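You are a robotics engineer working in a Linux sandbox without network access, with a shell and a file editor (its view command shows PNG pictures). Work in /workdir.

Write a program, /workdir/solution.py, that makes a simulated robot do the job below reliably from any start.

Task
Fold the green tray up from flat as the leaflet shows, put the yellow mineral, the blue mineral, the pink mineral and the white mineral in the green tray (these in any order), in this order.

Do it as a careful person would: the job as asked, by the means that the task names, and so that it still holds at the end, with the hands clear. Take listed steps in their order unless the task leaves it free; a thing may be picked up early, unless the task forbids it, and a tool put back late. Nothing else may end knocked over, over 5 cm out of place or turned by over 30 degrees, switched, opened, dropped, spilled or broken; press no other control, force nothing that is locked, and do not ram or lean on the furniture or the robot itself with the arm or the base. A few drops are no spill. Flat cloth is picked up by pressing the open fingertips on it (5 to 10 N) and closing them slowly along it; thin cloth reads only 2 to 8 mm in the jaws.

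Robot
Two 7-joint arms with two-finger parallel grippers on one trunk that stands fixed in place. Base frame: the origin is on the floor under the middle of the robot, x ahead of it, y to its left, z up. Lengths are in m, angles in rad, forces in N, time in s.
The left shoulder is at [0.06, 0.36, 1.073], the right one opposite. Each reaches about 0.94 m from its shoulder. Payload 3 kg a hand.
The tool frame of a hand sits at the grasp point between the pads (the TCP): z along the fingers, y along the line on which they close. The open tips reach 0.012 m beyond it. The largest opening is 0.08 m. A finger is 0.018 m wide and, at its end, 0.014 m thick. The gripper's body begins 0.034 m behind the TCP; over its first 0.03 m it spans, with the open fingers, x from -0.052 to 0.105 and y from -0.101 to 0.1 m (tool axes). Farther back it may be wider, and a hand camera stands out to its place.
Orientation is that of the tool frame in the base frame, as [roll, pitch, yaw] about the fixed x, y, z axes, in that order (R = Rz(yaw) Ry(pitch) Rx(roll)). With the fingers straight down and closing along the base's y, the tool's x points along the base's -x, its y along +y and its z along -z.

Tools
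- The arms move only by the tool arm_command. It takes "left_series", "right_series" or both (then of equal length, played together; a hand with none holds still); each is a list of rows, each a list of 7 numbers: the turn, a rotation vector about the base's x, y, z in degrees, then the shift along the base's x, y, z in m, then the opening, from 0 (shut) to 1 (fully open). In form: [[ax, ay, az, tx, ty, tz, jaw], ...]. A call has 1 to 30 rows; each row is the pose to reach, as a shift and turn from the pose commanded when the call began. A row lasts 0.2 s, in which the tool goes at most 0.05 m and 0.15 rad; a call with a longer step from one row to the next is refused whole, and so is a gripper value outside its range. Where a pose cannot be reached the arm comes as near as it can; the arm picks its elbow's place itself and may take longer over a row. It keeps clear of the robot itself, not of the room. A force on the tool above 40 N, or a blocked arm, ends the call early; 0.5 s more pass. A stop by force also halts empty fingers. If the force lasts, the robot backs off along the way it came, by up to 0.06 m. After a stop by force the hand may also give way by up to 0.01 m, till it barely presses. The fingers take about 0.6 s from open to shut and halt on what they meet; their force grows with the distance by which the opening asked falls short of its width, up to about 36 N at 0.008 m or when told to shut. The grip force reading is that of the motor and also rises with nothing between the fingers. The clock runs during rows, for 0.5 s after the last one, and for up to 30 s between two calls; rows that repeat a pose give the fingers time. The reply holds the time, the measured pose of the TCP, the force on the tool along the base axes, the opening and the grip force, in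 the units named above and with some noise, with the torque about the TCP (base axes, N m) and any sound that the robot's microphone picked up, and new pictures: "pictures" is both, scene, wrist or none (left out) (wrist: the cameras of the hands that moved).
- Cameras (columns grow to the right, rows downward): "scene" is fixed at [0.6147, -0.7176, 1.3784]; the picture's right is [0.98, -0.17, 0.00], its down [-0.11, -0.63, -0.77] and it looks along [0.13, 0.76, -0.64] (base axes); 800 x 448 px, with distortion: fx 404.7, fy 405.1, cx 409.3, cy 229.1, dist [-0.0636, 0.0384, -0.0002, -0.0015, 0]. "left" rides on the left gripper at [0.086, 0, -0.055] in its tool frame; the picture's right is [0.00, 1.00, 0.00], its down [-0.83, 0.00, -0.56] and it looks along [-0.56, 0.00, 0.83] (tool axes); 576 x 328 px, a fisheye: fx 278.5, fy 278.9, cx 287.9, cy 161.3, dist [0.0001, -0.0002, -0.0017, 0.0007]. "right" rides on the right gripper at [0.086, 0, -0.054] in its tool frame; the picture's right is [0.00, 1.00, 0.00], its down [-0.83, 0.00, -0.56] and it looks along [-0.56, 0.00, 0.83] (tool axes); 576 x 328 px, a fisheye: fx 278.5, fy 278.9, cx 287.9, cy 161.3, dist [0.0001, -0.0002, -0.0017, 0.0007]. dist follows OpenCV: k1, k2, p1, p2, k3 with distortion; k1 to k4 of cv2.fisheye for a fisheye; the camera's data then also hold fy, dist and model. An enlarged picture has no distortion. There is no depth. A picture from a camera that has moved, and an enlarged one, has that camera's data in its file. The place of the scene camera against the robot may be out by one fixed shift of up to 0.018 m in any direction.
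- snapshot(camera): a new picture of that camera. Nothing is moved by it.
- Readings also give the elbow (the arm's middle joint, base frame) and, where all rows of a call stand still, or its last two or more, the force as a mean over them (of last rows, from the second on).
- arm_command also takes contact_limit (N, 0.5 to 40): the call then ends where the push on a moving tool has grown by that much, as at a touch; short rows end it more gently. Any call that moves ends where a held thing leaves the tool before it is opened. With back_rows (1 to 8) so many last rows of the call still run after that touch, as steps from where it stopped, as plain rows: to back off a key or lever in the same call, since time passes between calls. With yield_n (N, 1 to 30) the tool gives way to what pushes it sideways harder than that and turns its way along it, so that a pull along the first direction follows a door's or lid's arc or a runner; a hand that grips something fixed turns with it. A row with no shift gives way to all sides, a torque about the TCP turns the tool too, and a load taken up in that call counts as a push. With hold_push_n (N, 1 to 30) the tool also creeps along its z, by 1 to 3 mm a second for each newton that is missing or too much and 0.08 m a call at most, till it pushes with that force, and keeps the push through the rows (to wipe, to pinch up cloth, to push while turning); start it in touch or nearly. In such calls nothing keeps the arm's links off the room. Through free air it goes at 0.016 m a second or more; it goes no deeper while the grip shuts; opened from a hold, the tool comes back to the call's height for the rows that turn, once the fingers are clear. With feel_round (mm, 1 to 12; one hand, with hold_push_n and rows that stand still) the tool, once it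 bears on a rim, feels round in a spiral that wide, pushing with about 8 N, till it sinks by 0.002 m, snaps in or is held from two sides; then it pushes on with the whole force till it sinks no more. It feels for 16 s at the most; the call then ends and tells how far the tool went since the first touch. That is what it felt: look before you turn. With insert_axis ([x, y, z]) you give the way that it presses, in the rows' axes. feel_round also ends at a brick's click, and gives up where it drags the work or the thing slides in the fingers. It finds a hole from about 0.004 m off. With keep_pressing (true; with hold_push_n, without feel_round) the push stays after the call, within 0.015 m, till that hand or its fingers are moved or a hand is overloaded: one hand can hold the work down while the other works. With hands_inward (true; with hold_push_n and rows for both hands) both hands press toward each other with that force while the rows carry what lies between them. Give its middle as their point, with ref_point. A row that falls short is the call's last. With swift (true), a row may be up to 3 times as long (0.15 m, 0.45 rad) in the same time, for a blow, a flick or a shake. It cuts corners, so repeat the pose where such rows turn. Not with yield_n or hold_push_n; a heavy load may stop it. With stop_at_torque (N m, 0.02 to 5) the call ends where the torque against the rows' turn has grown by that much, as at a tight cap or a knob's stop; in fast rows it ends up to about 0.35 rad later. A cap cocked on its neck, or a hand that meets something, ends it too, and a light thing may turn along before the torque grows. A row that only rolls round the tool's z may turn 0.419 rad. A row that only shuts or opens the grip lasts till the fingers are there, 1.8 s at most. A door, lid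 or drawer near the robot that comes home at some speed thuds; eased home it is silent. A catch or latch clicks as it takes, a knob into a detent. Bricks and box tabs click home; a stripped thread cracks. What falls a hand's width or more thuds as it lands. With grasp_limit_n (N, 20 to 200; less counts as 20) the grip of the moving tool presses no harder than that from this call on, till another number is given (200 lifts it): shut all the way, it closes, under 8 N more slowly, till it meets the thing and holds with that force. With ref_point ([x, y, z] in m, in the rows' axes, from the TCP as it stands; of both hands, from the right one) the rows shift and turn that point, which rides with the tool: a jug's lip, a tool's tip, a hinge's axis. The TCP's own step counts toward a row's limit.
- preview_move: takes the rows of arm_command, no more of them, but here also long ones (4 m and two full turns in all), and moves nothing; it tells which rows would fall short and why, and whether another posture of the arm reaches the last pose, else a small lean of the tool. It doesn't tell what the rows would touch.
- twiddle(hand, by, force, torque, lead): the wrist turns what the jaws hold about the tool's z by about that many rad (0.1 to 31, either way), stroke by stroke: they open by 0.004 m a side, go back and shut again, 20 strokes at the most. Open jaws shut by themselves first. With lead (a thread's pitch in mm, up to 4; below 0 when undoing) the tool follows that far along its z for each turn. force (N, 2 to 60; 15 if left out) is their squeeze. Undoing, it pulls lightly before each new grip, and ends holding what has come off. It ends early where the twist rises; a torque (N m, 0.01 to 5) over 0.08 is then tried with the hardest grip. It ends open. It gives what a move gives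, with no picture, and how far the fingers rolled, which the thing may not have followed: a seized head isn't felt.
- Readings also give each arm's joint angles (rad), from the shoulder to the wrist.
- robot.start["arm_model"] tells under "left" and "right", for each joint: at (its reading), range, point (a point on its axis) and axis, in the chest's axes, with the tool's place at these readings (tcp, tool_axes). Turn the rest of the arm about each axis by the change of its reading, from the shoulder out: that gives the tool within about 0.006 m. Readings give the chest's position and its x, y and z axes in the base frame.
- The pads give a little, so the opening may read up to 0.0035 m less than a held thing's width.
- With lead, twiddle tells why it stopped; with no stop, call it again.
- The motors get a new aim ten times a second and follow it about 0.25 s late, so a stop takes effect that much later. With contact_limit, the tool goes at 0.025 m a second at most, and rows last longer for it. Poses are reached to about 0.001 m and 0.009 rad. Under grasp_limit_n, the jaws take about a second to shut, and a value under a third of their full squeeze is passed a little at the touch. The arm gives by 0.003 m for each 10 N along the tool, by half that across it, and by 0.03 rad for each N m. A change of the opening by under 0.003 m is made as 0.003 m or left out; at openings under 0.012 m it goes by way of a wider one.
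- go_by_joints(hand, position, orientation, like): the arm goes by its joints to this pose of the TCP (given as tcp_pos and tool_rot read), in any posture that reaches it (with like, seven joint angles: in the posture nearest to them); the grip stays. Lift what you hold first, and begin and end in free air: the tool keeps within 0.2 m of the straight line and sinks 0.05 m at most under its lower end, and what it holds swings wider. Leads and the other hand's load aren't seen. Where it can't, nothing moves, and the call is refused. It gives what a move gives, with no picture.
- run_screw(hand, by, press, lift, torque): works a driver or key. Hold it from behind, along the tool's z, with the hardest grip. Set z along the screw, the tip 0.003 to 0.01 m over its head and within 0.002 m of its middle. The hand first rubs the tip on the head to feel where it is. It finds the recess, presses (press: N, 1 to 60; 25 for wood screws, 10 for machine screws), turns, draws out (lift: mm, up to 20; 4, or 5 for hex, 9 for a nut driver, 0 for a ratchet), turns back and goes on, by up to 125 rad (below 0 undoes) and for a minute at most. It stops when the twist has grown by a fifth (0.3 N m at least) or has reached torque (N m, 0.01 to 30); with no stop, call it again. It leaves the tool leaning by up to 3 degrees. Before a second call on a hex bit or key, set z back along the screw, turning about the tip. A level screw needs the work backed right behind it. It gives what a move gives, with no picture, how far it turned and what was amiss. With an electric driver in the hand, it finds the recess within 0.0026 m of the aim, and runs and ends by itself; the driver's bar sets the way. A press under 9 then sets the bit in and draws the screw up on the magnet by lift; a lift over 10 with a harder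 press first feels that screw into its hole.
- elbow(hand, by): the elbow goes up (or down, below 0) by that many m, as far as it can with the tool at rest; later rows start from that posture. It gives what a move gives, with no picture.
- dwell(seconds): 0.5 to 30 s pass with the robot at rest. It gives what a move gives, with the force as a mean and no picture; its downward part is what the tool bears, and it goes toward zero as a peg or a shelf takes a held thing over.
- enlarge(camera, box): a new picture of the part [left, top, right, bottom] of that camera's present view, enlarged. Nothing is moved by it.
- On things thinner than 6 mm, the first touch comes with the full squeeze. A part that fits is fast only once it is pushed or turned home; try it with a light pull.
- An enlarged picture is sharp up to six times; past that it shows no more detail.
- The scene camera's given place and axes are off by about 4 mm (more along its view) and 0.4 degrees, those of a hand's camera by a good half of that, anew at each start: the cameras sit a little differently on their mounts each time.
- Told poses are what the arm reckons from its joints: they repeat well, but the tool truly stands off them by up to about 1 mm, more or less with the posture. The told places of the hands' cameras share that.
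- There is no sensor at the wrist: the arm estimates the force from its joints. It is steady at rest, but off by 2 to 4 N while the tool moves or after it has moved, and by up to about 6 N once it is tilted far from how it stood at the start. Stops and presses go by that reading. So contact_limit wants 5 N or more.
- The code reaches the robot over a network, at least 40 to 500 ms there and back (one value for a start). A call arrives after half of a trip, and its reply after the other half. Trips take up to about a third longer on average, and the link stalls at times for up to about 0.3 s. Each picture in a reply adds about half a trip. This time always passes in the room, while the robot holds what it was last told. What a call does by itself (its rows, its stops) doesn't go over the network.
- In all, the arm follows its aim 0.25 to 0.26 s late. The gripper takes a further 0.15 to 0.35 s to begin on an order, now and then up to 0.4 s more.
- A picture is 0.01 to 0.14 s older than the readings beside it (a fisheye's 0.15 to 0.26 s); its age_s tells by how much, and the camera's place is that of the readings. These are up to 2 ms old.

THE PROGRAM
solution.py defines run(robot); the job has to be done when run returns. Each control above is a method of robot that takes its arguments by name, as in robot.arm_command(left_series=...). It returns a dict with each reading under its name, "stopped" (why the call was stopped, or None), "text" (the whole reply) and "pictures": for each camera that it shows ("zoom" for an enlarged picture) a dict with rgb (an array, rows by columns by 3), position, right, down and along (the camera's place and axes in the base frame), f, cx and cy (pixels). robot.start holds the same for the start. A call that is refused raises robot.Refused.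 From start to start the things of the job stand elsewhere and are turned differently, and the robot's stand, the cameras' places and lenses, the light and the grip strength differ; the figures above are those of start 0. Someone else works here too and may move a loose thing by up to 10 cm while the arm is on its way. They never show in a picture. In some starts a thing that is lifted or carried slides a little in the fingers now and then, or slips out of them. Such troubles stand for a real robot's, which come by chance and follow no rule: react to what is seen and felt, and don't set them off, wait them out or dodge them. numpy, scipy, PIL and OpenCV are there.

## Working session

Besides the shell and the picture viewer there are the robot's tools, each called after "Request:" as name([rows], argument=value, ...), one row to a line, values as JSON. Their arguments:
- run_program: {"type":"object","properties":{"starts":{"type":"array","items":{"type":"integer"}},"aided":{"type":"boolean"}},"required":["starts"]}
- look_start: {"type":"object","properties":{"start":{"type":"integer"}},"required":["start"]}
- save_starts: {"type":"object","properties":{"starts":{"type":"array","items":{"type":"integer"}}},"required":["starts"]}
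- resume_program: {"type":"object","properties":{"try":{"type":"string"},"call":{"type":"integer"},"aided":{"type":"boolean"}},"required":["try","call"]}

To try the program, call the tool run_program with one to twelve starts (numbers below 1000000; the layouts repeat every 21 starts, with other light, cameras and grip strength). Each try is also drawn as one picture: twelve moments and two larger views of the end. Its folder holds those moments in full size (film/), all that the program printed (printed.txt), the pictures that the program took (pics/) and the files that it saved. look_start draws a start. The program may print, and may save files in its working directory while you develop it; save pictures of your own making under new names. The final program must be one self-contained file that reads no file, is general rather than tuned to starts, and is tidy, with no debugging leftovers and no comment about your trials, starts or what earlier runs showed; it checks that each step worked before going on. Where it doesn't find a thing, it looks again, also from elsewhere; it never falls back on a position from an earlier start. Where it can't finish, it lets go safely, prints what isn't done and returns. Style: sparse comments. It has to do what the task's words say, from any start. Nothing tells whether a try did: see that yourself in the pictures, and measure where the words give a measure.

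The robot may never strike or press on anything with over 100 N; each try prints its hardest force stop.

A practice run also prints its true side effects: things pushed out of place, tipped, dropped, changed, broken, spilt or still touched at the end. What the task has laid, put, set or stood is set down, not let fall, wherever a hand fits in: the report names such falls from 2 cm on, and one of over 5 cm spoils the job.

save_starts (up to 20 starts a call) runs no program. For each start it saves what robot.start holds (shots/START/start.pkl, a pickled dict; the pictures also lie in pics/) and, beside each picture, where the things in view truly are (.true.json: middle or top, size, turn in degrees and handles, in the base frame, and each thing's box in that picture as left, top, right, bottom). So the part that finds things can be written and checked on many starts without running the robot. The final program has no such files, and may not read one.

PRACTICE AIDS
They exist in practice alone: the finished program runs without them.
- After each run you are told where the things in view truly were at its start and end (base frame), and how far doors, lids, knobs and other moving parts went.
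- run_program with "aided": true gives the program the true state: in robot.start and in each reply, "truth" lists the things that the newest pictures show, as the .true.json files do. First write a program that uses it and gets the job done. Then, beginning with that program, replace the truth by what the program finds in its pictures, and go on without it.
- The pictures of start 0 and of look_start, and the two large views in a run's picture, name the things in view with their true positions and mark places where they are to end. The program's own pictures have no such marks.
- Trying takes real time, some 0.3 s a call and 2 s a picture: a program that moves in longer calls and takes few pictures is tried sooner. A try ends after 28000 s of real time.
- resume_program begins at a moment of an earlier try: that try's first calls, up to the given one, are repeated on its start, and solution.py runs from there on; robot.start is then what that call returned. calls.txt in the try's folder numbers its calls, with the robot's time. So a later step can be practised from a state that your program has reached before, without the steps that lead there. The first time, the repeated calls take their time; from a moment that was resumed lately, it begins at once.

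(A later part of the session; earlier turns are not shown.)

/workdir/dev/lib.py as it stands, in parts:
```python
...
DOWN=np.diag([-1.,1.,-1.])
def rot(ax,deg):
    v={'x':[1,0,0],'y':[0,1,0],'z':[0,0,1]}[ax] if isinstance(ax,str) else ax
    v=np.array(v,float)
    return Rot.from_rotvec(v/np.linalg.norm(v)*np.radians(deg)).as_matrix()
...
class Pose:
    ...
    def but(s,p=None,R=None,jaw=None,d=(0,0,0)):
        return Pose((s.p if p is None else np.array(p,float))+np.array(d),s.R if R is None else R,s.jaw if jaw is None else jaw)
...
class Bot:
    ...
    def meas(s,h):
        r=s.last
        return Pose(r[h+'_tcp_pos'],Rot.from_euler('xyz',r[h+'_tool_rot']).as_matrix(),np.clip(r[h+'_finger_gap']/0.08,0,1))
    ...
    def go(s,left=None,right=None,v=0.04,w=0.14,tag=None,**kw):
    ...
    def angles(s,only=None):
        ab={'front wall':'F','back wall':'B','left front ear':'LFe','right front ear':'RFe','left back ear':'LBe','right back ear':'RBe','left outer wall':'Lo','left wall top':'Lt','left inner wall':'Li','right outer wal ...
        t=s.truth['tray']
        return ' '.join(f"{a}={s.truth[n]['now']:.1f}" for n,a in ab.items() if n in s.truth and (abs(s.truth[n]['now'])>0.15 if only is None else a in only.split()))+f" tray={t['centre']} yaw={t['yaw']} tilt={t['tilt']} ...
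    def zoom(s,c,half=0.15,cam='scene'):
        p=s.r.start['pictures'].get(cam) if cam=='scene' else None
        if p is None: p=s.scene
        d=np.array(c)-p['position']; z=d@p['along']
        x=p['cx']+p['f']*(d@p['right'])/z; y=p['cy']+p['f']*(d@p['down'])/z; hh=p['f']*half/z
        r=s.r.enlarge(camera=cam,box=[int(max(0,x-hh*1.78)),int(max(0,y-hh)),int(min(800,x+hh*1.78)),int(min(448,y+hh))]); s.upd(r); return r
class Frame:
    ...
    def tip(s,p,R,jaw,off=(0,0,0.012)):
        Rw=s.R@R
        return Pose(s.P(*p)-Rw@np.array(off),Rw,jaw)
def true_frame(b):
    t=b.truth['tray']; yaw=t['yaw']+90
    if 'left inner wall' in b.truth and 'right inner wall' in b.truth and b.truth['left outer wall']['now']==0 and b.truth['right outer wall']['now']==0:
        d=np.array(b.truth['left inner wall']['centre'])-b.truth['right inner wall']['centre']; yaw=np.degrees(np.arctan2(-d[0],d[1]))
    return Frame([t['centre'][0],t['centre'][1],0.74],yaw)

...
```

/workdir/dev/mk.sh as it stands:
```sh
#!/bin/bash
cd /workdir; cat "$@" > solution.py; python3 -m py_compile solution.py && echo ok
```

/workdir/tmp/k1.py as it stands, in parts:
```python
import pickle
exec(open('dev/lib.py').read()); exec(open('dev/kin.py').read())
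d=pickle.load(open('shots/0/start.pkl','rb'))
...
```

Request:
run_program(starts=[16], aided=true)

```text
start 16: the program ran to its end; ended at 98 s after 32 calls; force stops 0; side effects: sp tray is still touched; picture: runs/013_start16/film.png
truly, at the start (base frame, m): green tray middle [0.737, -0.031, 0.741], turned -95.0 degrees; yellow mineral middle [0.653, 0.224, 0.758], turned -118.0 degrees; green tray inside top [0.741, -0.031, 0.743], turned -95.0 degrees; blue mineral middle [0.816, 0.25, 0.759], turned -109.0 degrees; pink mineral middle [0.602, -0.316, 0.759], turned -114.0 degrees; white mineral middle [0.791, -0.348, 0.759], turned -101.0 degrees; green tray right front ear middle [0.642, -0.14, 0.741], turned to 0.0 degrees (shut 90.0, open 0.0); green tray left inner wall middle [0.752, 0.141, 0.741], turned to 0.0 degrees (shut 90.0, open 0.0); green tray left front ear middle [0.663, 0.093, 0.741], turned to 0.0 degrees (shut 90.0, open 0.0); green tray left wall top middle [0.749, 0.114, 0.741], turned to 0.0 degrees (shut 90.0, open 0.0); green tray left outer wall middle [0.747, 0.086, 0.741], turned to 0.0 degrees (shut 90.0, open 0.0); green tray right inner wall middle [0.722, -0.202, 0.741], turned to 0.0 degrees (shut 90.0, open 0.0); green tray right wall top middle [0.724, -0.175, 0.741], turned to 0.0 degrees (shut 90.0, open 0.0); green tray right outer wall middle [0.726, -0.148, 0.741], turned to 0.0 degrees (shut 90.0, open 0.0); green tray front wall middle [0.651, -0.023, 0.741], turned to 0.0 degrees (shut 90.0, open 0.0); green tray left back ear middle [0.831, 0.079, 0.741], turned to 0.0 degrees (shut 90.0, open 0.0)
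truly, at the end (base frame, m): green tray middle [0.573, -0.032, 0.741], turned -100.0 degrees; yellow mineral middle [0.653, 0.224, 0.758], turned -118.0 degrees; green tray inside top [0.576, -0.033, 0.743], turned -100.0 degrees; blue mineral middle [0.816, 0.25, 0.759], turned -109.0 degrees; pink mineral middle [0.602, -0.316, 0.759], turned -114.0 degrees; white mineral middle [0.791, -0.348, 0.759], turned -101.0 degrees; green tray right outer wall middle [0.552, -0.148, 0.742], turned to 0.8 degrees (shut 90.0, open 0.0); green tray back wall middle [0.657, -0.047, 0.742], turned to 0.0 degrees (shut 90.0, open 0.0); green tray right wall top middle [0.547, -0.175, 0.742], turned to -0.0 degrees (shut 90.0, open 0.0); green tray right back ear middle [0.635, -0.162, 0.742], turned to 1.3 degrees (shut 90.0, open 0.0); green tray front wall middle [0.491, -0.018, 0.753], turned to 29.4 degrees (shut 90.0, open 0.0); green tray right front ear middle [0.472, -0.133, 0.753], turned to 0.1 degrees (shut 90.0, open 0.0); green tray right inner wall middle [0.543, -0.201, 0.743], turned to 0.0 degrees (shut 90.0, open 0.0); green tray left front ear middle [0.513, 0.097, 0.753], turned to 0.0 degrees (shut 90.0, open 0.0); green tray left outer wall middle [0.593, 0.084, 0.742], turned to 0.0 degrees (shut 90.0, open 0.0); green tray left back ear middle [0.676, 0.068, 0.742], turned to 0.0 degrees (shut 90.0, open 0.0)
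truly, parts that move: green tray right front ear turns from 90 (shut) to 0 (open) degrees: 0 at the start, 0 to 0.1 on the way, 0.1 at the end; green tray left inner wall turns from 90 (shut) to 0 (open) degrees: 0 at the start, 0 to 0 on the way, 0 at the end; green tray left front ear turns from 90 (shut) to 0 (open) degrees: 0 at the start, 0 to 0 on the way, 0 at the end; green tray left wall top turns from 90 (shut) to 0 (open) degrees: 0 at the start, 0 to 0 on the way, 0 at the end; green tray left outer wall turns from 90 (shut) to 0 (open) degrees: 0 at the start, 0 to 0.1 on the way, 0 at the end; green tray right inner wall turns from 90 (shut) to 0 (open) degrees: 0 at the start, 0 to 0 on the way, 0 at the end; green tray right wall top turns from 90 (shut) to 0 (open) degrees: 0 at the start, 0 to 0 on the way, -0 at the end; green tray right outer wall turns from 90 (shut) to 0 (open) degrees: 0 at the start, 0 to 1.6 on the way, 0.8 at the end
[ 0.737 -0.031  0.74 ] -4.998572417468452
[press] t=5.5 R e=[0.5 1.2 5.2] 0.4deg F=[-0.9  0.6  9.8] g=0.0797
[slide] t=8.2 R e=[2.6 0.5 5.5] 0.6deg F=[5.6 0.9 5.9] g=0.0801
 tray=[0.672, -0.024, 0.741] yaw=-95.0 tilt=0
[push] t=19.8 L e=[-0.4  0.6  0.3] 0.2deg F=[-0.9 -0.1 -0.8] g=0.0 R e=[ 0.1 -0.3  0.7] 0.2deg F=[ 2.4  2.1 -0.2] g=0.0
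 tray=[0.557, -0.026, 0.742] yaw=-90.0 tilt=0
[press] t=29.7 R e=[ 0.1 -0.6  7.1] 0.1deg F=[-5.8  0.  17.9] g=0.0639
[under] t=37.6 L e=[-0.1  0.5  0.3] 0.3deg F=[ 0.4  0.2 -1.5] g=0.0
[-0.097 -0.005] [-2.22, 1.23, -5.64] [0.28, -0.24, 0.65] F=9.9 tray=[0.558, -0.026, 0.742] yaw=-90.0 tilt=0 -> F=1.1 tray=[0.559, -0.026, 0.741] yaw=-90.0 tilt=0
[-0.095  0.005] [-2.03, 0.72, -7.46] [0.64, -0.11, -1.97] F=14.4 RBe=1.5 Ro=1.6 tray=[0.559, -0.026, 0.744] yaw=-91.0 tilt=2 -> F=-0.1 tray=[0.559, -0.026, 0.741] yaw=-90.0 tilt=0
[-0.09   0.012] [-5.12, 1.91, -5.79] [2.46, 0.67, -0.78] F=22.5 RBe=1.4 Ro=1.5 tray=[0.561, -0.026, 0.744] yaw=-91.0 tilt=1 -> F=8.0 tray=[0.561, -0.027, 0.741] yaw=-91.0 tilt=0
[-0.082  0.02 ] [-4.82, 4.13, -3.51] [2.35, -2.03, -1.77] F=37.8 RBe=1.4 Ro=1.1 tray=[0.563, -0.027, 0.741] yaw=-92.0 tilt=0 -> F=16.4 tray=[0.563, -0.027, 0.741] yaw=-92.0 tilt=0
[-0.072  0.027] [-7.13, 3.63, -3.03] [1.16, 0.74, 0.04] F=47.8 RBe=1.3 Ro=1.0 tray=[0.566, -0.029, 0.741] yaw=-94.0 tilt=0 -> F=22.0 tray=[0.565, -0.029, 0.741] yaw=-94.0 tilt=0
[-0.0615  0.03  ] [-5.25, 2.6, -2.6] [-0.47, 1.96, -1.96] F=56.1 RBe=1.3 Ro=0.9 tray=[0.569, -0.03, 0.741] yaw=-96.0 tilt=0 -> F=26.6 tray=[0.567, -0.03, 0.741] yaw=-96.0 tilt=0
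[-0.05  0.03] [-5.68, 3.9, -1.63] [2.1, 1.55, -0.95] F=58.6 RBe=1.3 Ro=0.9 tray=[0.574, -0.032, 0.741] yaw=-100.0 tilt=0 -> F=29.4 tray=[0.573, -0.032, 0.741] yaw=-100.0 tilt=0
[away] t=81.3 L e=[ 0.1 -0.   0.5] 0.2deg F=[ 2.7  1.7 -1.1] g=0.0
F=29.4 RBe=1.3 Ro=0.8 tray=[0.573, -0.032, 0.741] yaw=-100.0 tilt=0
F=29.4 RBe=1.3 Ro=0.8 tray=[0.573, -0.032, 0.741] yaw=-100.0 tilt=0
```

```bash
cd /workdir; tail -5 runs/013_start16/calls.txt; python3 - <<'E'
s=open('dev/lib.py').read()
s=s.replace("""        p=s.r.start['pictures'].get(cam) if cam=='scene' else None
        if p is None: p=s.scene
""","""        if not hasattr(s,'scene'): s.scene=(s.r.start.get('pictures') or {}).get('scene') or s.r.snapshot(camera='scene')['pictures']['scene']
        p=s.scene
""")
open('dev/lib.py','w').write(s)
E
cat > dev/e1.py <<'E'
def job(robot,b):
    T=true_frame(b); print(T.c,T.yaw)
    b.go(right=b.cmd['right'].but(d=(0,0,0.05)),left=b.cmd['left'].but(d=(-0.03,0.03,0.08)))
    Rr=rot('y',20)@rot('z',180)@DOWN
    b.go(right=[T.tip((0.05,-0.1,0.12),DOWN,1),T.tip((0.05,-0.05,0.12),rot('z',90)@DOWN,1),T.tip((0.045,0,0.08),Rr,1),T.tip((0.045,0,0.016),Rr,1)])
    b.go(right=T.tip((0.045,0,-0.001),Rr,1),v=0.004,tag='press')
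    toe=(-0.009,0,0.012)
    def P(u,z,l): return T.tip((u,0,z),rot('y',-l)@DOWN,0,toe)
    b.go(left=[P(-0.15,0.08,35),P(-0.13,0.02,35)]); b.go(left=P(-0.11,0.013,35),v=0.01)
    path=[(-0.11,0.013,35),(-0.095,0.015,35),(-0.082,0.022,35),(-0.072,0.03,35),(-0.0615,0.036,35),(-0.05,0.036,35),(-0.04,0.032,30),(-0.033,0.025,25),(-0.028,0.018,15),(-0.025,0.012,5),(-0.025,0.008,0)]
    Q=[P(*p) for p in path]
    for i in range(4,len(Q)):
        b.go(left=Q[1:i+1]+[Q[i]]*3,v=0.008); F=b.last['left_mean force']; on=b.angles(); e=(b.meas('left').p-Q[i].p)*1000
        b.go(left=Q[:i][::-1]+[Q[0]]*3,v=0.012); F2=b.last['left_mean force']
        print(path[i],F,np.round(e,1),on,'->',b.angles('F').split()[0])
        if np.linalg.norm(F)>14: break
    b.go(left=P(-0.15,0.03,35),v=0.01,tag='away',pictures='both');print(b.angles())
    robot.dwell(seconds=20)
    b.zoom(T.P(-0.06,0,0.02),0.12); print(b.angles())
E
dev/mk.sh dev/lib.py dev/e1.py
```

```text
28 76.2 s arm_command
29 79.1 s arm_command
30 81.3 s arm_command
31 97.3 s dwell
32 97.5 s enlarge
ok
```

Request:
resume_program(try="013_start16", call=30, aided=true)

```text
start 16: the program ran to its end; ended at 139 s after 15 calls; force stops 0; side effects: sp tray is still touched; picture: runs/014_start16/film.png
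truly, at the start (base frame, m): green tray middle [0.737, -0.031, 0.741], turned -95.0 degrees; yellow mineral middle [0.653, 0.224, 0.758], turned -118.0 degrees; green tray inside top [0.741, -0.031, 0.743], turned -95.0 degrees; blue mineral middle [0.816, 0.25, 0.759], turned -109.0 degrees; pink mineral middle [0.602, -0.316, 0.759], turned -114.0 degrees; white mineral middle [0.791, -0.348, 0.759], turned -101.0 degrees; green tray right front ear middle [0.642, -0.14, 0.741], turned to 0.0 degrees (shut 90.0, open 0.0); green tray left inner wall middle [0.752, 0.141, 0.741], turned to 0.0 degrees (shut 90.0, open 0.0); green tray left front ear middle [0.663, 0.093, 0.741], turned to 0.0 degrees (shut 90.0, open 0.0); green tray left wall top middle [0.749, 0.114, 0.741], turned to 0.0 degrees (shut 90.0, open 0.0); green tray left outer wall middle [0.747, 0.086, 0.741], turned to 0.0 degrees (shut 90.0, open 0.0); green tray right inner wall middle [0.722, -0.202, 0.741], turned to 0.0 degrees (shut 90.0, open 0.0); green tray right wall top middle [0.724, -0.175, 0.741], turned to 0.0 degrees (shut 90.0, open 0.0); green tray right outer wall middle [0.726, -0.148, 0.741], turned to 0.0 degrees (shut 90.0, open 0.0); green tray front wall middle [0.651, -0.023, 0.741], turned to 0.0 degrees (shut 90.0, open 0.0); green tray left back ear middle [0.831, 0.079, 0.741], turned to 0.0 degrees (shut 90.0, open 0.0)
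truly, at the end (base frame, m): green tray middle [0.58, -0.033, 0.741], turned -100.0 degrees; yellow mineral middle [0.653, 0.224, 0.758], turned -118.0 degrees; green tray inside top [0.584, -0.033, 0.743], turned -100.0 degrees; blue mineral middle [0.816, 0.25, 0.759], turned -109.0 degrees; pink mineral middle [0.602, -0.316, 0.759], turned -114.0 degrees; white mineral middle [0.791, -0.348, 0.759], turned -101.0 degrees; green tray back wall middle [0.664, -0.047, 0.743], turned to 3.3 degrees (shut 90.0, open 0.0); green tray front wall middle [0.498, -0.018, 0.753], turned to 29.4 degrees (shut 90.0, open 0.0); green tray left back ear middle [0.683, 0.068, 0.743], turned to 0.3 degrees (shut 90.0, open 0.0); green tray right back ear middle [0.642, -0.162, 0.743], turned to 1.3 degrees (shut 90.0, open 0.0); green tray left outer wall middle [0.6, 0.083, 0.742], turned to 1.0 degrees (shut 90.0, open 0.0); green tray right outer wall middle [0.559, -0.148, 0.742], turned to 1.0 degrees (shut 90.0, open 0.0); green tray right front ear middle [0.479, -0.133, 0.753], turned to -0.4 degrees (shut 90.0, open 0.0); green tray left front ear middle [0.52, 0.097, 0.753], turned to -0.0 degrees (shut 90.0, open 0.0); green tray left wall top middle [0.605, 0.11, 0.742], turned to -0.0 degrees (shut 90.0, open 0.0); green tray right wall top middle [0.554, -0.175, 0.742], turned to -0.0 degrees (shut 90.0, open 0.0)
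truly, parts that move: green tray right front ear turns from 90 (shut) to 0 (open) degrees: 0 at the start, -0.4 to 0.1 on the way, -0.4 at the end; green tray left inner wall turns from 90 (shut) to 0 (open) degrees: 0 at the start, 0 to 0 on the way, 0 at the end; green tray left front ear turns from 90 (shut) to 0 (open) degrees: 0 at the start, -0.2 to 0 on the way, -0 at the end; green tray left wall top turns from 90 (shut) to 0 (open) degrees: 0 at the start, 0 to 0 on the way, -0 at the end; green tray left outer wall turns from 90 (shut) to 0 (open) degrees: 0 at the start, 0 to 2.9 on the way, 1 at the end; green tray right inner wall turns from 90 (shut) to 0 (open) degrees: 0 at the start, 0 to 0 on the way, 0 at the end; green tray right wall top turns from 90 (shut) to 0 (open) degrees: 0 at the start, 0 to 0 on the way, -0 at the end; green tray right outer wall turns from 90 (shut) to 0 (open) degrees: 0 at the start, 0 to 3.1 on the way, 1 at the end
[ 0.573 -0.032  0.74 ] -10.0
[press] t=93.8 R e=[-3.2  2.3  7. ] 0.6deg F=[-9.9 -5.6 33.8] g=0.0801
(-0.0615, 0.036, 35) [-6.1, 0.93, -5.37] [-2.7  0.1 -1.6] F=46.3 B=11.5 RBe=1.3 Lo=2.2 Ro=2.4 tray=[0.576, -0.031, 0.754] yaw=-100.0 tilt=11 -> F=29.5
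(-0.05, 0.036, 35) [-10.78, 3.15, -0.88] [-4.9  0.8 -1.4] F=42.3 B=15.6 LBe=0.2 RBe=1.3 Lo=2.9 Ro=3.1 tray=[0.579, -0.032, 0.758] yaw=-100.0 tilt=16 -> F=29.4
(-0.04, 0.032, 30) [-23.62, 6.87, 0.94] [-9.6  0.1 -0.2] F=49.1 B=14.1 LFe=-0.2 RFe=-0.4 LBe=0.3 RBe=1.3 Lo=2.4 Ro=3.1 tray=[0.585, -0.033, 0.756] yaw=-100.0 tilt=14 -> F=29.4
[away] t=118.0 L e=[-0.3  0.6 -0.7] 0.4deg F=[ 0.5 -0.3 -1. ] g=0.0
F=29.4 B=3.3 RFe=-0.4 LBe=0.3 RBe=1.3 Lo=1.0 Ro=1.0 tray=[0.58, -0.033, 0.741] yaw=-100.0 tilt=0
F=29.4 B=3.3 RFe=-0.4 LBe=0.3 RBe=1.3 Lo=1.0 Ro=1.0 tray=[0.58, -0.033, 0.741] yaw=-100.0 tilt=0
```

```bash
cd /workdir; cat > dev/e1.py <<'E'
def job(robot,b):
    T=true_frame(b); print(T.c,T.yaw)
    b.go(right=b.cmd['right'].but(d=(0,0,0.05)),left=b.cmd['left'].but(d=(-0.03,0.03,0.08)))
    b.go(right=T.tip((0.0,-0.3,0.2),DOWN,1),left=T.tip((-0.1,0,0.12),rot('z',-90)@DOWN,1))
    def W(phi,jaw,r=0.038,du=0,dz=0):
        A=np.radians(phi); return T.tip((-0.0615-r*np.cos(A)+du,0,0.0015+r*np.sin(A)+dz),rot('y',phi-90)@rot('z',-90)@DOWN,jaw,(0,0,0))
    for top in (90,110,126,126):
        T=true_frame(b)
        b.go(left=W(60,1,r=0.08)); b.go(left=W(60,1,r=0.036),v=0.01)
        b.go(left=[W(60,j,r=0.036) for j in (0.8,0.6,0.4,0.3,0.2,0.1,0,0,0)],tag='shut',grasp_limit_n=200); print(b.angles())
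        b.go(left=[W(a,0,r=0.036) for a in np.arange(64,top+1,2)]+[W(top,0,r=0.036)]*3,tag=f'top{top}',pictures='wrist'); print(b.angles())
        robot.dwell(seconds=1)
        b.go(left=[W(a,0,r=0.036) for a in np.arange(top,top*0.6,-4)]); 
        b.go(left=[b.cmd['left'].but(jaw=j) for j in (0.3,0.6,1,1)],tag='open'); print(b.angles())
        b.go(left=W(70,1,r=0.08)); print(b.angles())
    robot.dwell(seconds=20)
    b.zoom(T.P(-0.06,0,0.02),0.12); print(b.angles())
E
dev/mk.sh dev/lib.py dev/e1.py
```

```text
ok
```

Request:
resume_program(try="013_start16", call=30, aided=true)

```text
start 16: the program ran to its end; ended at 97 s after 7 calls; force stops 0; side effects: none; picture: runs/015_start16/film.png
truly, at the start (base frame, m): green tray middle [0.737, -0.031, 0.741], turned -95.0 degrees; yellow mineral middle [0.653, 0.224, 0.758], turned -118.0 degrees; green tray inside top [0.741, -0.031, 0.743], turned -95.0 degrees; blue mineral middle [0.816, 0.25, 0.759], turned -109.0 degrees; pink mineral middle [0.602, -0.316, 0.759], turned -114.0 degrees; white mineral middle [0.791, -0.348, 0.759], turned -101.0 degrees; green tray right front ear middle [0.642, -0.14, 0.741], turned to 0.0 degrees (shut 90.0, open 0.0); green tray left inner wall middle [0.752, 0.141, 0.741], turned to 0.0 degrees (shut 90.0, open 0.0); green tray left front ear middle [0.663, 0.093, 0.741], turned to 0.0 degrees (shut 90.0, open 0.0); green tray left wall top middle [0.749, 0.114, 0.741], turned to 0.0 degrees (shut 90.0, open 0.0); green tray left outer wall middle [0.747, 0.086, 0.741], turned to 0.0 degrees (shut 90.0, open 0.0); green tray right inner wall middle [0.722, -0.202, 0.741], turned to 0.0 degrees (shut 90.0, open 0.0); green tray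 right wall top middle [0.724, -0.175, 0.741], turned to 0.0 degrees (shut 90.0, open 0.0); green tray right outer wall middle [0.726, -0.148, 0.741], turned to 0.0 degrees (shut 90.0, open 0.0); green tray front wall middle [0.651, -0.023, 0.741], turned to 0.0 degrees (shut 90.0, open 0.0); green tray left back ear middle [0.831, 0.079, 0.741], turned to 0.0 degrees (shut 90.0, open 0.0)
truly, at the end (base frame, m): green tray middle [0.635, -0.043, 0.741], turned -100.0 degrees; yellow mineral middle [0.653, 0.224, 0.758], turned -118.0 degrees; green tray inside top [0.639, -0.044, 0.743], turned -100.0 degrees; blue mineral middle [0.816, 0.25, 0.759], turned -109.0 degrees; pink mineral middle [0.602, -0.316, 0.759], turned -114.0 degrees; white mineral middle [0.791, -0.348, 0.759], turned -101.0 degrees; green tray front wall middle [0.553, -0.029, 0.753], turned to 27.2 degrees (shut 90.0, open 0.0); green tray right front ear middle [0.534, -0.144, 0.752], turned to 0.1 degrees (shut 90.0, open 0.0); green tray left front ear middle [0.575, 0.086, 0.752], turned to 0.0 degrees (shut 90.0, open 0.0); green tray right outer wall middle [0.614, -0.159, 0.742], turned to 0.0 degrees (shut 90.0, open 0.0); green tray left outer wall middle [0.655, 0.073, 0.742], turned to 0.0 degrees (shut 90.0, open 0.0); green tray right wall top middle [0.61, -0.186, 0.742], turned to -0.0 degrees (shut 90.0, open 0.0); green tray left wall top middle [0.66, 0.1, 0.742], turned to -0.0 degrees (shut 90.0, open 0.0); green tray back wall middle [0.719, -0.058, 0.742], turned to 0.1 degrees (shut 90.0, open 0.0); green tray right inner wall middle [0.605, -0.212, 0.742], turned to -0.0 degrees (shut 90.0, open 0.0); green tray left inner wall middle [0.665, 0.126, 0.742], turned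 to -0.0 degrees (shut 90.0, open 0.0)
truly, parts that move: green tray right front ear turns from 90 (shut) to 0 (open) degrees: 0 at the start, 0 to 0.1 on the way, 0.1 at the end; green tray left inner wall turns from 90 (shut) to 0 (open) degrees: 0 at the start, 0 to 0 on the way, -0 at the end; green tray left front ear turns from 90 (shut) to 0 (open) degrees: 0 at the start, 0 to 0 on the way, 0 at the end; green tray left wall top turns from 90 (shut) to 0 (open) degrees: 0 at the start, 0 to 0 on the way, -0 at the end; green tray left outer wall turns from 90 (shut) to 0 (open) degrees: 0 at the start, 0 to 0 on the way, 0 at the end; green tray right inner wall turns from 90 (shut) to 0 (open) degrees: 0 at the start, 0 to 0 on the way, -0 at the end; green tray right wall top turns from 90 (shut) to 0 (open) degrees: 0 at the start, 0 to 0 on the way, -0 at the end; green tray right outer wall turns from 90 (shut) to 0 (open) degrees: 0 at the start, 0 to 0.8 on the way, 0 at the end
[ 0.573 -0.032  0.74 ] -10.0
[shut] t=93.1 L e=[-0.  -0.1  0.8] 0.4deg F=[0.6 0.4 3.7] g=0.0043
F=32.7 RBe=1.3 Ro=0.6 tray=[0.596, -0.036, 0.741] yaw=-100.0 tilt=0
[ABORT top90] t=96.6 L e=[0. 0. 0.] 0.0deg F=[-1.7  1.2  0.3] g=0.0 STOP:stopped in row 15 (left hand): the held thing left the tool; the commanded 
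F=27.2 RBe=1.3 tray=[0.635, -0.043, 0.741] yaw=-100.0 tilt=0
```

```bash
cd /workdir; cat > dev/e1.py <<'E'
def job(robot,b):
    T=true_frame(b); print(T.c,T.yaw)
    b.go(right=b.cmd['right'].but(d=(0,0,0.05)),left=b.cmd['left'].but(d=(-0.03,0.03,0.08)))
    b.go(right=T.tip((0.0,-0.3,0.2),DOWN,1),left=T.tip((-0.1,0,0.12),rot('z',-90)@DOWN,1))
    def W(phi,g,r=0.038,du=0,dz=0):
        A=np.radians(phi); return T.tip((-0.0615-r*np.cos(A)+du,0,0.0015+r*np.sin(A)+dz),rot('y',phi-90)@rot('z',-90)@DOWN,g/0.08,(0,0,0))
    b.go(left=W(65,0.036,r=0.07,du=-0.025)); b.go(left=[W(65,0.036,r=0.04,du=-0.025),W(65,0.036,r=0.027,du=-0.016)],v=0.008,tag='in',pictures='wrist'); print(b.angles())
    b.go(left=[W(65,0.022,r=0.027,du=-0.016)]*3+[W(65,0.022,r=0.024,du=-0.012)],tag='c1'); print(b.angles())
    b.go(left=[W(65,0.012,r=0.024,du=-0.012)]*3+[W(65,0.012,r=0.022,du=-0.004)],tag='c2'); print(b.angles())
    b.go(left=[W(65,0.0,r=0.022,du=-0.004)]*4+[W(65,0,r=0.022)],tag='c3',pictures='wrist'); print(b.angles())
    for top,r in ((90,0.022),(110,0.028),(124,0.035),(124,0.035)):
        if top>90:
            T=true_frame(b); a0=max(65,b.truth['front wall']['now'])
            b.go(left=W(a0,0.04,r=0.06));b.go(left=W(a0,0.04,r=r+0.002),v=0.01)
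            b.go(left=[W(a0,g,r=r+0.002) for g in (0.03,0.02,0.01,0,0,0)],tag='shut'); print(b.angles())
        else: a0=65
        b.go(left=[W(a,0,r=r) for a in np.arange(a0+2,top+1,3)]+[W(top,0,r=r)]*3,tag=f'top{top}',pictures='wrist'); print(b.angles(),b.last['left_ft_torque'])
        robot.dwell(seconds=1)
        b.go(left=[W(a,0,r=r) for a in np.arange(top,70,-4)]); 
        b.go(left=[b.cmd['left'].but(jaw=j) for j in (0.2,0.4,0.5,0.5)]); 
        b.go(left=W(70,0.04,r=0.08)); print('->',b.angles())
    robot.dwell(seconds=20)
    b.zoom(T.P(-0.06,0,0.02),0.12); print(b.angles())
E
dev/mk.sh dev/lib.py dev/e1.py
```

```text
ok
```

Request:
resume_program(try="013_start16", call=30, aided=true)

```text
start 16: the program ran to its end; ended at 153 s after 33 calls; force stops 0; side effects: none; picture: runs/016_start16/film.png
truly, at the start (base frame, m): green tray middle [0.737, -0.031, 0.741], turned -95.0 degrees; yellow mineral middle [0.653, 0.224, 0.758], turned -118.0 degrees; green tray inside top [0.741, -0.031, 0.743], turned -95.0 degrees; blue mineral middle [0.816, 0.25, 0.759], turned -109.0 degrees; pink mineral middle [0.602, -0.316, 0.759], turned -114.0 degrees; white mineral middle [0.791, -0.348, 0.759], turned -101.0 degrees; green tray right front ear middle [0.642, -0.14, 0.741], turned to 0.0 degrees (shut 90.0, open 0.0); green tray left inner wall middle [0.752, 0.141, 0.741], turned to 0.0 degrees (shut 90.0, open 0.0); green tray left front ear middle [0.663, 0.093, 0.741], turned to 0.0 degrees (shut 90.0, open 0.0); green tray left wall top middle [0.749, 0.114, 0.741], turned to 0.0 degrees (shut 90.0, open 0.0); green tray left outer wall middle [0.747, 0.086, 0.741], turned to 0.0 degrees (shut 90.0, open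 0.0); green tray right inner wall middle [0.722, -0.202, 0.741], turned to 0.0 degrees (shut 90.0, open 0.0); green tray right wall top middle [0.724, -0.175, 0.741], turned to 0.0 degrees (shut 90.0, open 0.0); green tray right outer wall middle [0.726, -0.148, 0.741], turned to 0.0 degrees (shut 90.0, open 0.0); green tray front wall middle [0.651, -0.023, 0.741], turned to 0.0 degrees (shut 90.0, open 0.0); green tray left back ear middle [0.831, 0.079, 0.741], turned to 0.0 degrees (shut 90.0, open 0.0)
truly, at the end (base frame, m): green tray middle [0.711, -0.054, 0.741], turned -99.0 degrees; yellow mineral middle [0.653, 0.224, 0.758], turned -118.0 degrees; green tray inside top [0.715, -0.055, 0.743], turned -99.0 degrees; pink mineral middle [0.602, -0.316, 0.759], turned -114.0 degrees; white mineral middle [0.791, -0.348, 0.759], turned -101.0 degrees; green tray front wall middle [0.629, -0.041, 0.753], turned to 28.9 degrees (shut 90.0, open 0.0); green tray left front ear middle [0.649, 0.074, 0.753], turned to 0.0 degrees (shut 90.0, open 0.0); green tray right front ear middle [0.612, -0.156, 0.753], turned to 0.0 degrees (shut 90.0, open 0.0); green tray left outer wall middle [0.73, 0.062, 0.742], turned to 0.0 degrees (shut 90.0, open 0.0); green tray right outer wall middle [0.692, -0.17, 0.742], turned to 0.1 degrees (shut 90.0, open 0.0); green tray right wall top middle [0.687, -0.197, 0.742], turned to -0.0 degrees (shut 90.0, open 0.0); green tray back wall middle [0.795, -0.068, 0.742], turned to 0.2 degrees (shut 90.0, open 0.0); green tray right inner wall middle [0.683, -0.224, 0.742], turned to 0.0 degrees (shut 90.0, open 0.0); green tray left back ear middle [0.813, 0.047, 0.742], turned to -0.0 degrees (shut 90.0, open 0.0); green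 tray right back ear middle [0.775, -0.183, 0.742], turned to 0.8 degrees (shut 90.0, open 0.0); tray leaflet middle [1.011, 0.029, 0.873], turned -73.0 degrees
truly, parts that move: green tray right front ear turns from 90 (shut) to 0 (open) degrees: 0 at the start, 0 to 0.1 on the way, 0 at the end; green tray left inner wall turns from 90 (shut) to 0 (open) degrees: 0 at the start, 0 to 0 on the way, 0 at the end; green tray left front ear turns from 90 (shut) to 0 (open) degrees: 0 at the start, 0 to 0 on the way, 0 at the end; green tray left wall top turns from 90 (shut) to 0 (open) degrees: 0 at the start, 0 to 0 on the way, -0 at the end; green tray left outer wall turns from 90 (shut) to 0 (open) degrees: 0 at the start, 0 to 0.1 on the way, 0 at the end; green tray right inner wall turns from 90 (shut) to 0 (open) degrees: 0 at the start, 0 to 0 on the way, 0 at the end; green tray right wall top turns from 90 (shut) to 0 (open) degrees: 0 at the start, 0 to 0 on the way, -0 at the end; green tray right outer wall turns from 90 (shut) to 0 (open) degrees: 0 at the start, 0 to 0.8 on the way, 0.1 at the end
[ 0.573 -0.032  0.74 ] -10.0
[in] t=91.0 L e=[-0.   0.4 -0.7] 0.2deg F=[ 0.4 -0.3  0.1] g=0.0355
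F=29.4 RBe=1.3 Ro=0.8 tray=[0.572, -0.032, 0.741] yaw=-100.0 tilt=0
[c1] t=92.9 L e=[-0.5  0.3 -0.4] 0.2deg F=[-0.7  0.5  0.8] g=0.0216
F=29.4 RBe=1.3 Ro=0.7 tray=[0.581, -0.034, 0.742] yaw=-100.0 tilt=0
[c2] t=94.6 L e=[-1.5 -0.5  3. ] 0.6deg F=[-1.2  2.4  6.6] g=0.0131
F=34.2 B=0.2 RBe=1.3 Ro=0.6 tray=[0.59, -0.036, 0.741] yaw=-100.0 tilt=0
[c3] t=96.7 L e=[ 0.6 -0.7  8.3] 1.2deg F=[-1.   5.2 16.6] g=0.0075
F=47.5 B=0.2 RBe=1.3 Ro=0.6 tray=[0.589, -0.036, 0.742] yaw=-100.0 tilt=0
[top90] t=99.8 L e=[ 4.3 -1.7 13.7] 2.0deg F=[ 1.3  2.1 24.6] g=0.008
F=70.1 B=0.2 RBe=1.3 Ro=0.6 tray=[0.589, -0.036, 0.742] yaw=-100.0 tilt=0 [-0.14, -0.86, -0.03]
-> F=37.5 B=0.3 RBe=1.3 Ro=0.4 tray=[0.601, -0.039, 0.741] yaw=-100.0 tilt=0
[shut] t=111.9 L e=[-0.7  0.6 -0.2] 0.3deg F=[-0.2 -0.3  0. ] g=0.0
F=30.2 B=0.3 RBe=1.3 Ro=0.4 tray=[0.633, -0.045, 0.757] yaw=-101.0 tilt=14
[top110] t=116.2 L e=[-0.7  0.4 -0.3] 0.3deg F=[-1.8  1.2  2.7] g=0.0
F=29.6 B=0.3 RBe=1.3 Ro=0.4 tray=[0.644, -0.048, 0.755] yaw=-101.0 tilt=12 [-0.03, -0.14, -0.11]
-> F=28.9 B=0.3 RBe=1.3 Ro=0.3 tray=[0.64, -0.047, 0.742] yaw=-101.0 tilt=0
[shut] t=129.2 L e=[-0.7  0.2 -0.4] 0.2deg F=[0.6 1.6 0.6] g=0.0
F=28.5 B=0.3 RBe=1.3 Ro=0.3 tray=[0.665, -0.052, 0.748] yaw=-101.0 tilt=6
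[top124] t=134.5 L e=[-0.1  0.5 -0.7] 0.2deg F=[-3.4 -2.5  0.4] g=0.0
F=28.9 B=0.3 RBe=1.3 Ro=0.3 tray=[0.68, -0.054, 0.741] yaw=-101.0 tilt=0 [0.23, -0.08, -0.23]
-> F=28.9 B=0.2 RBe=1.3 tray=[0.671, -0.048, 0.742] yaw=-100.0 tilt=0
[shut] t=147.9 L e=[-0.2  0.5 -0.3] 0.2deg F=[0.2 0.9 0.1] g=0.0
F=28.6 B=0.2 RBe=1.3 tray=[0.697, -0.053, 0.748] yaw=-100.0 tilt=6
[ABORT top124] t=152.7 L e=[-2.1  1.   0.5] 3.2deg F=[-3.  -1.3 -0.1] g=0.0 | left hand out of reach, approached as far as the arm can: row 20 (row 20: the arm is stretched; short by 0.002 m and 0.052 rad)
F=28.9 B=0.2 RBe=1.3 tray=[0.711, -0.054, 0.741] yaw=-99.0 tilt=0
```

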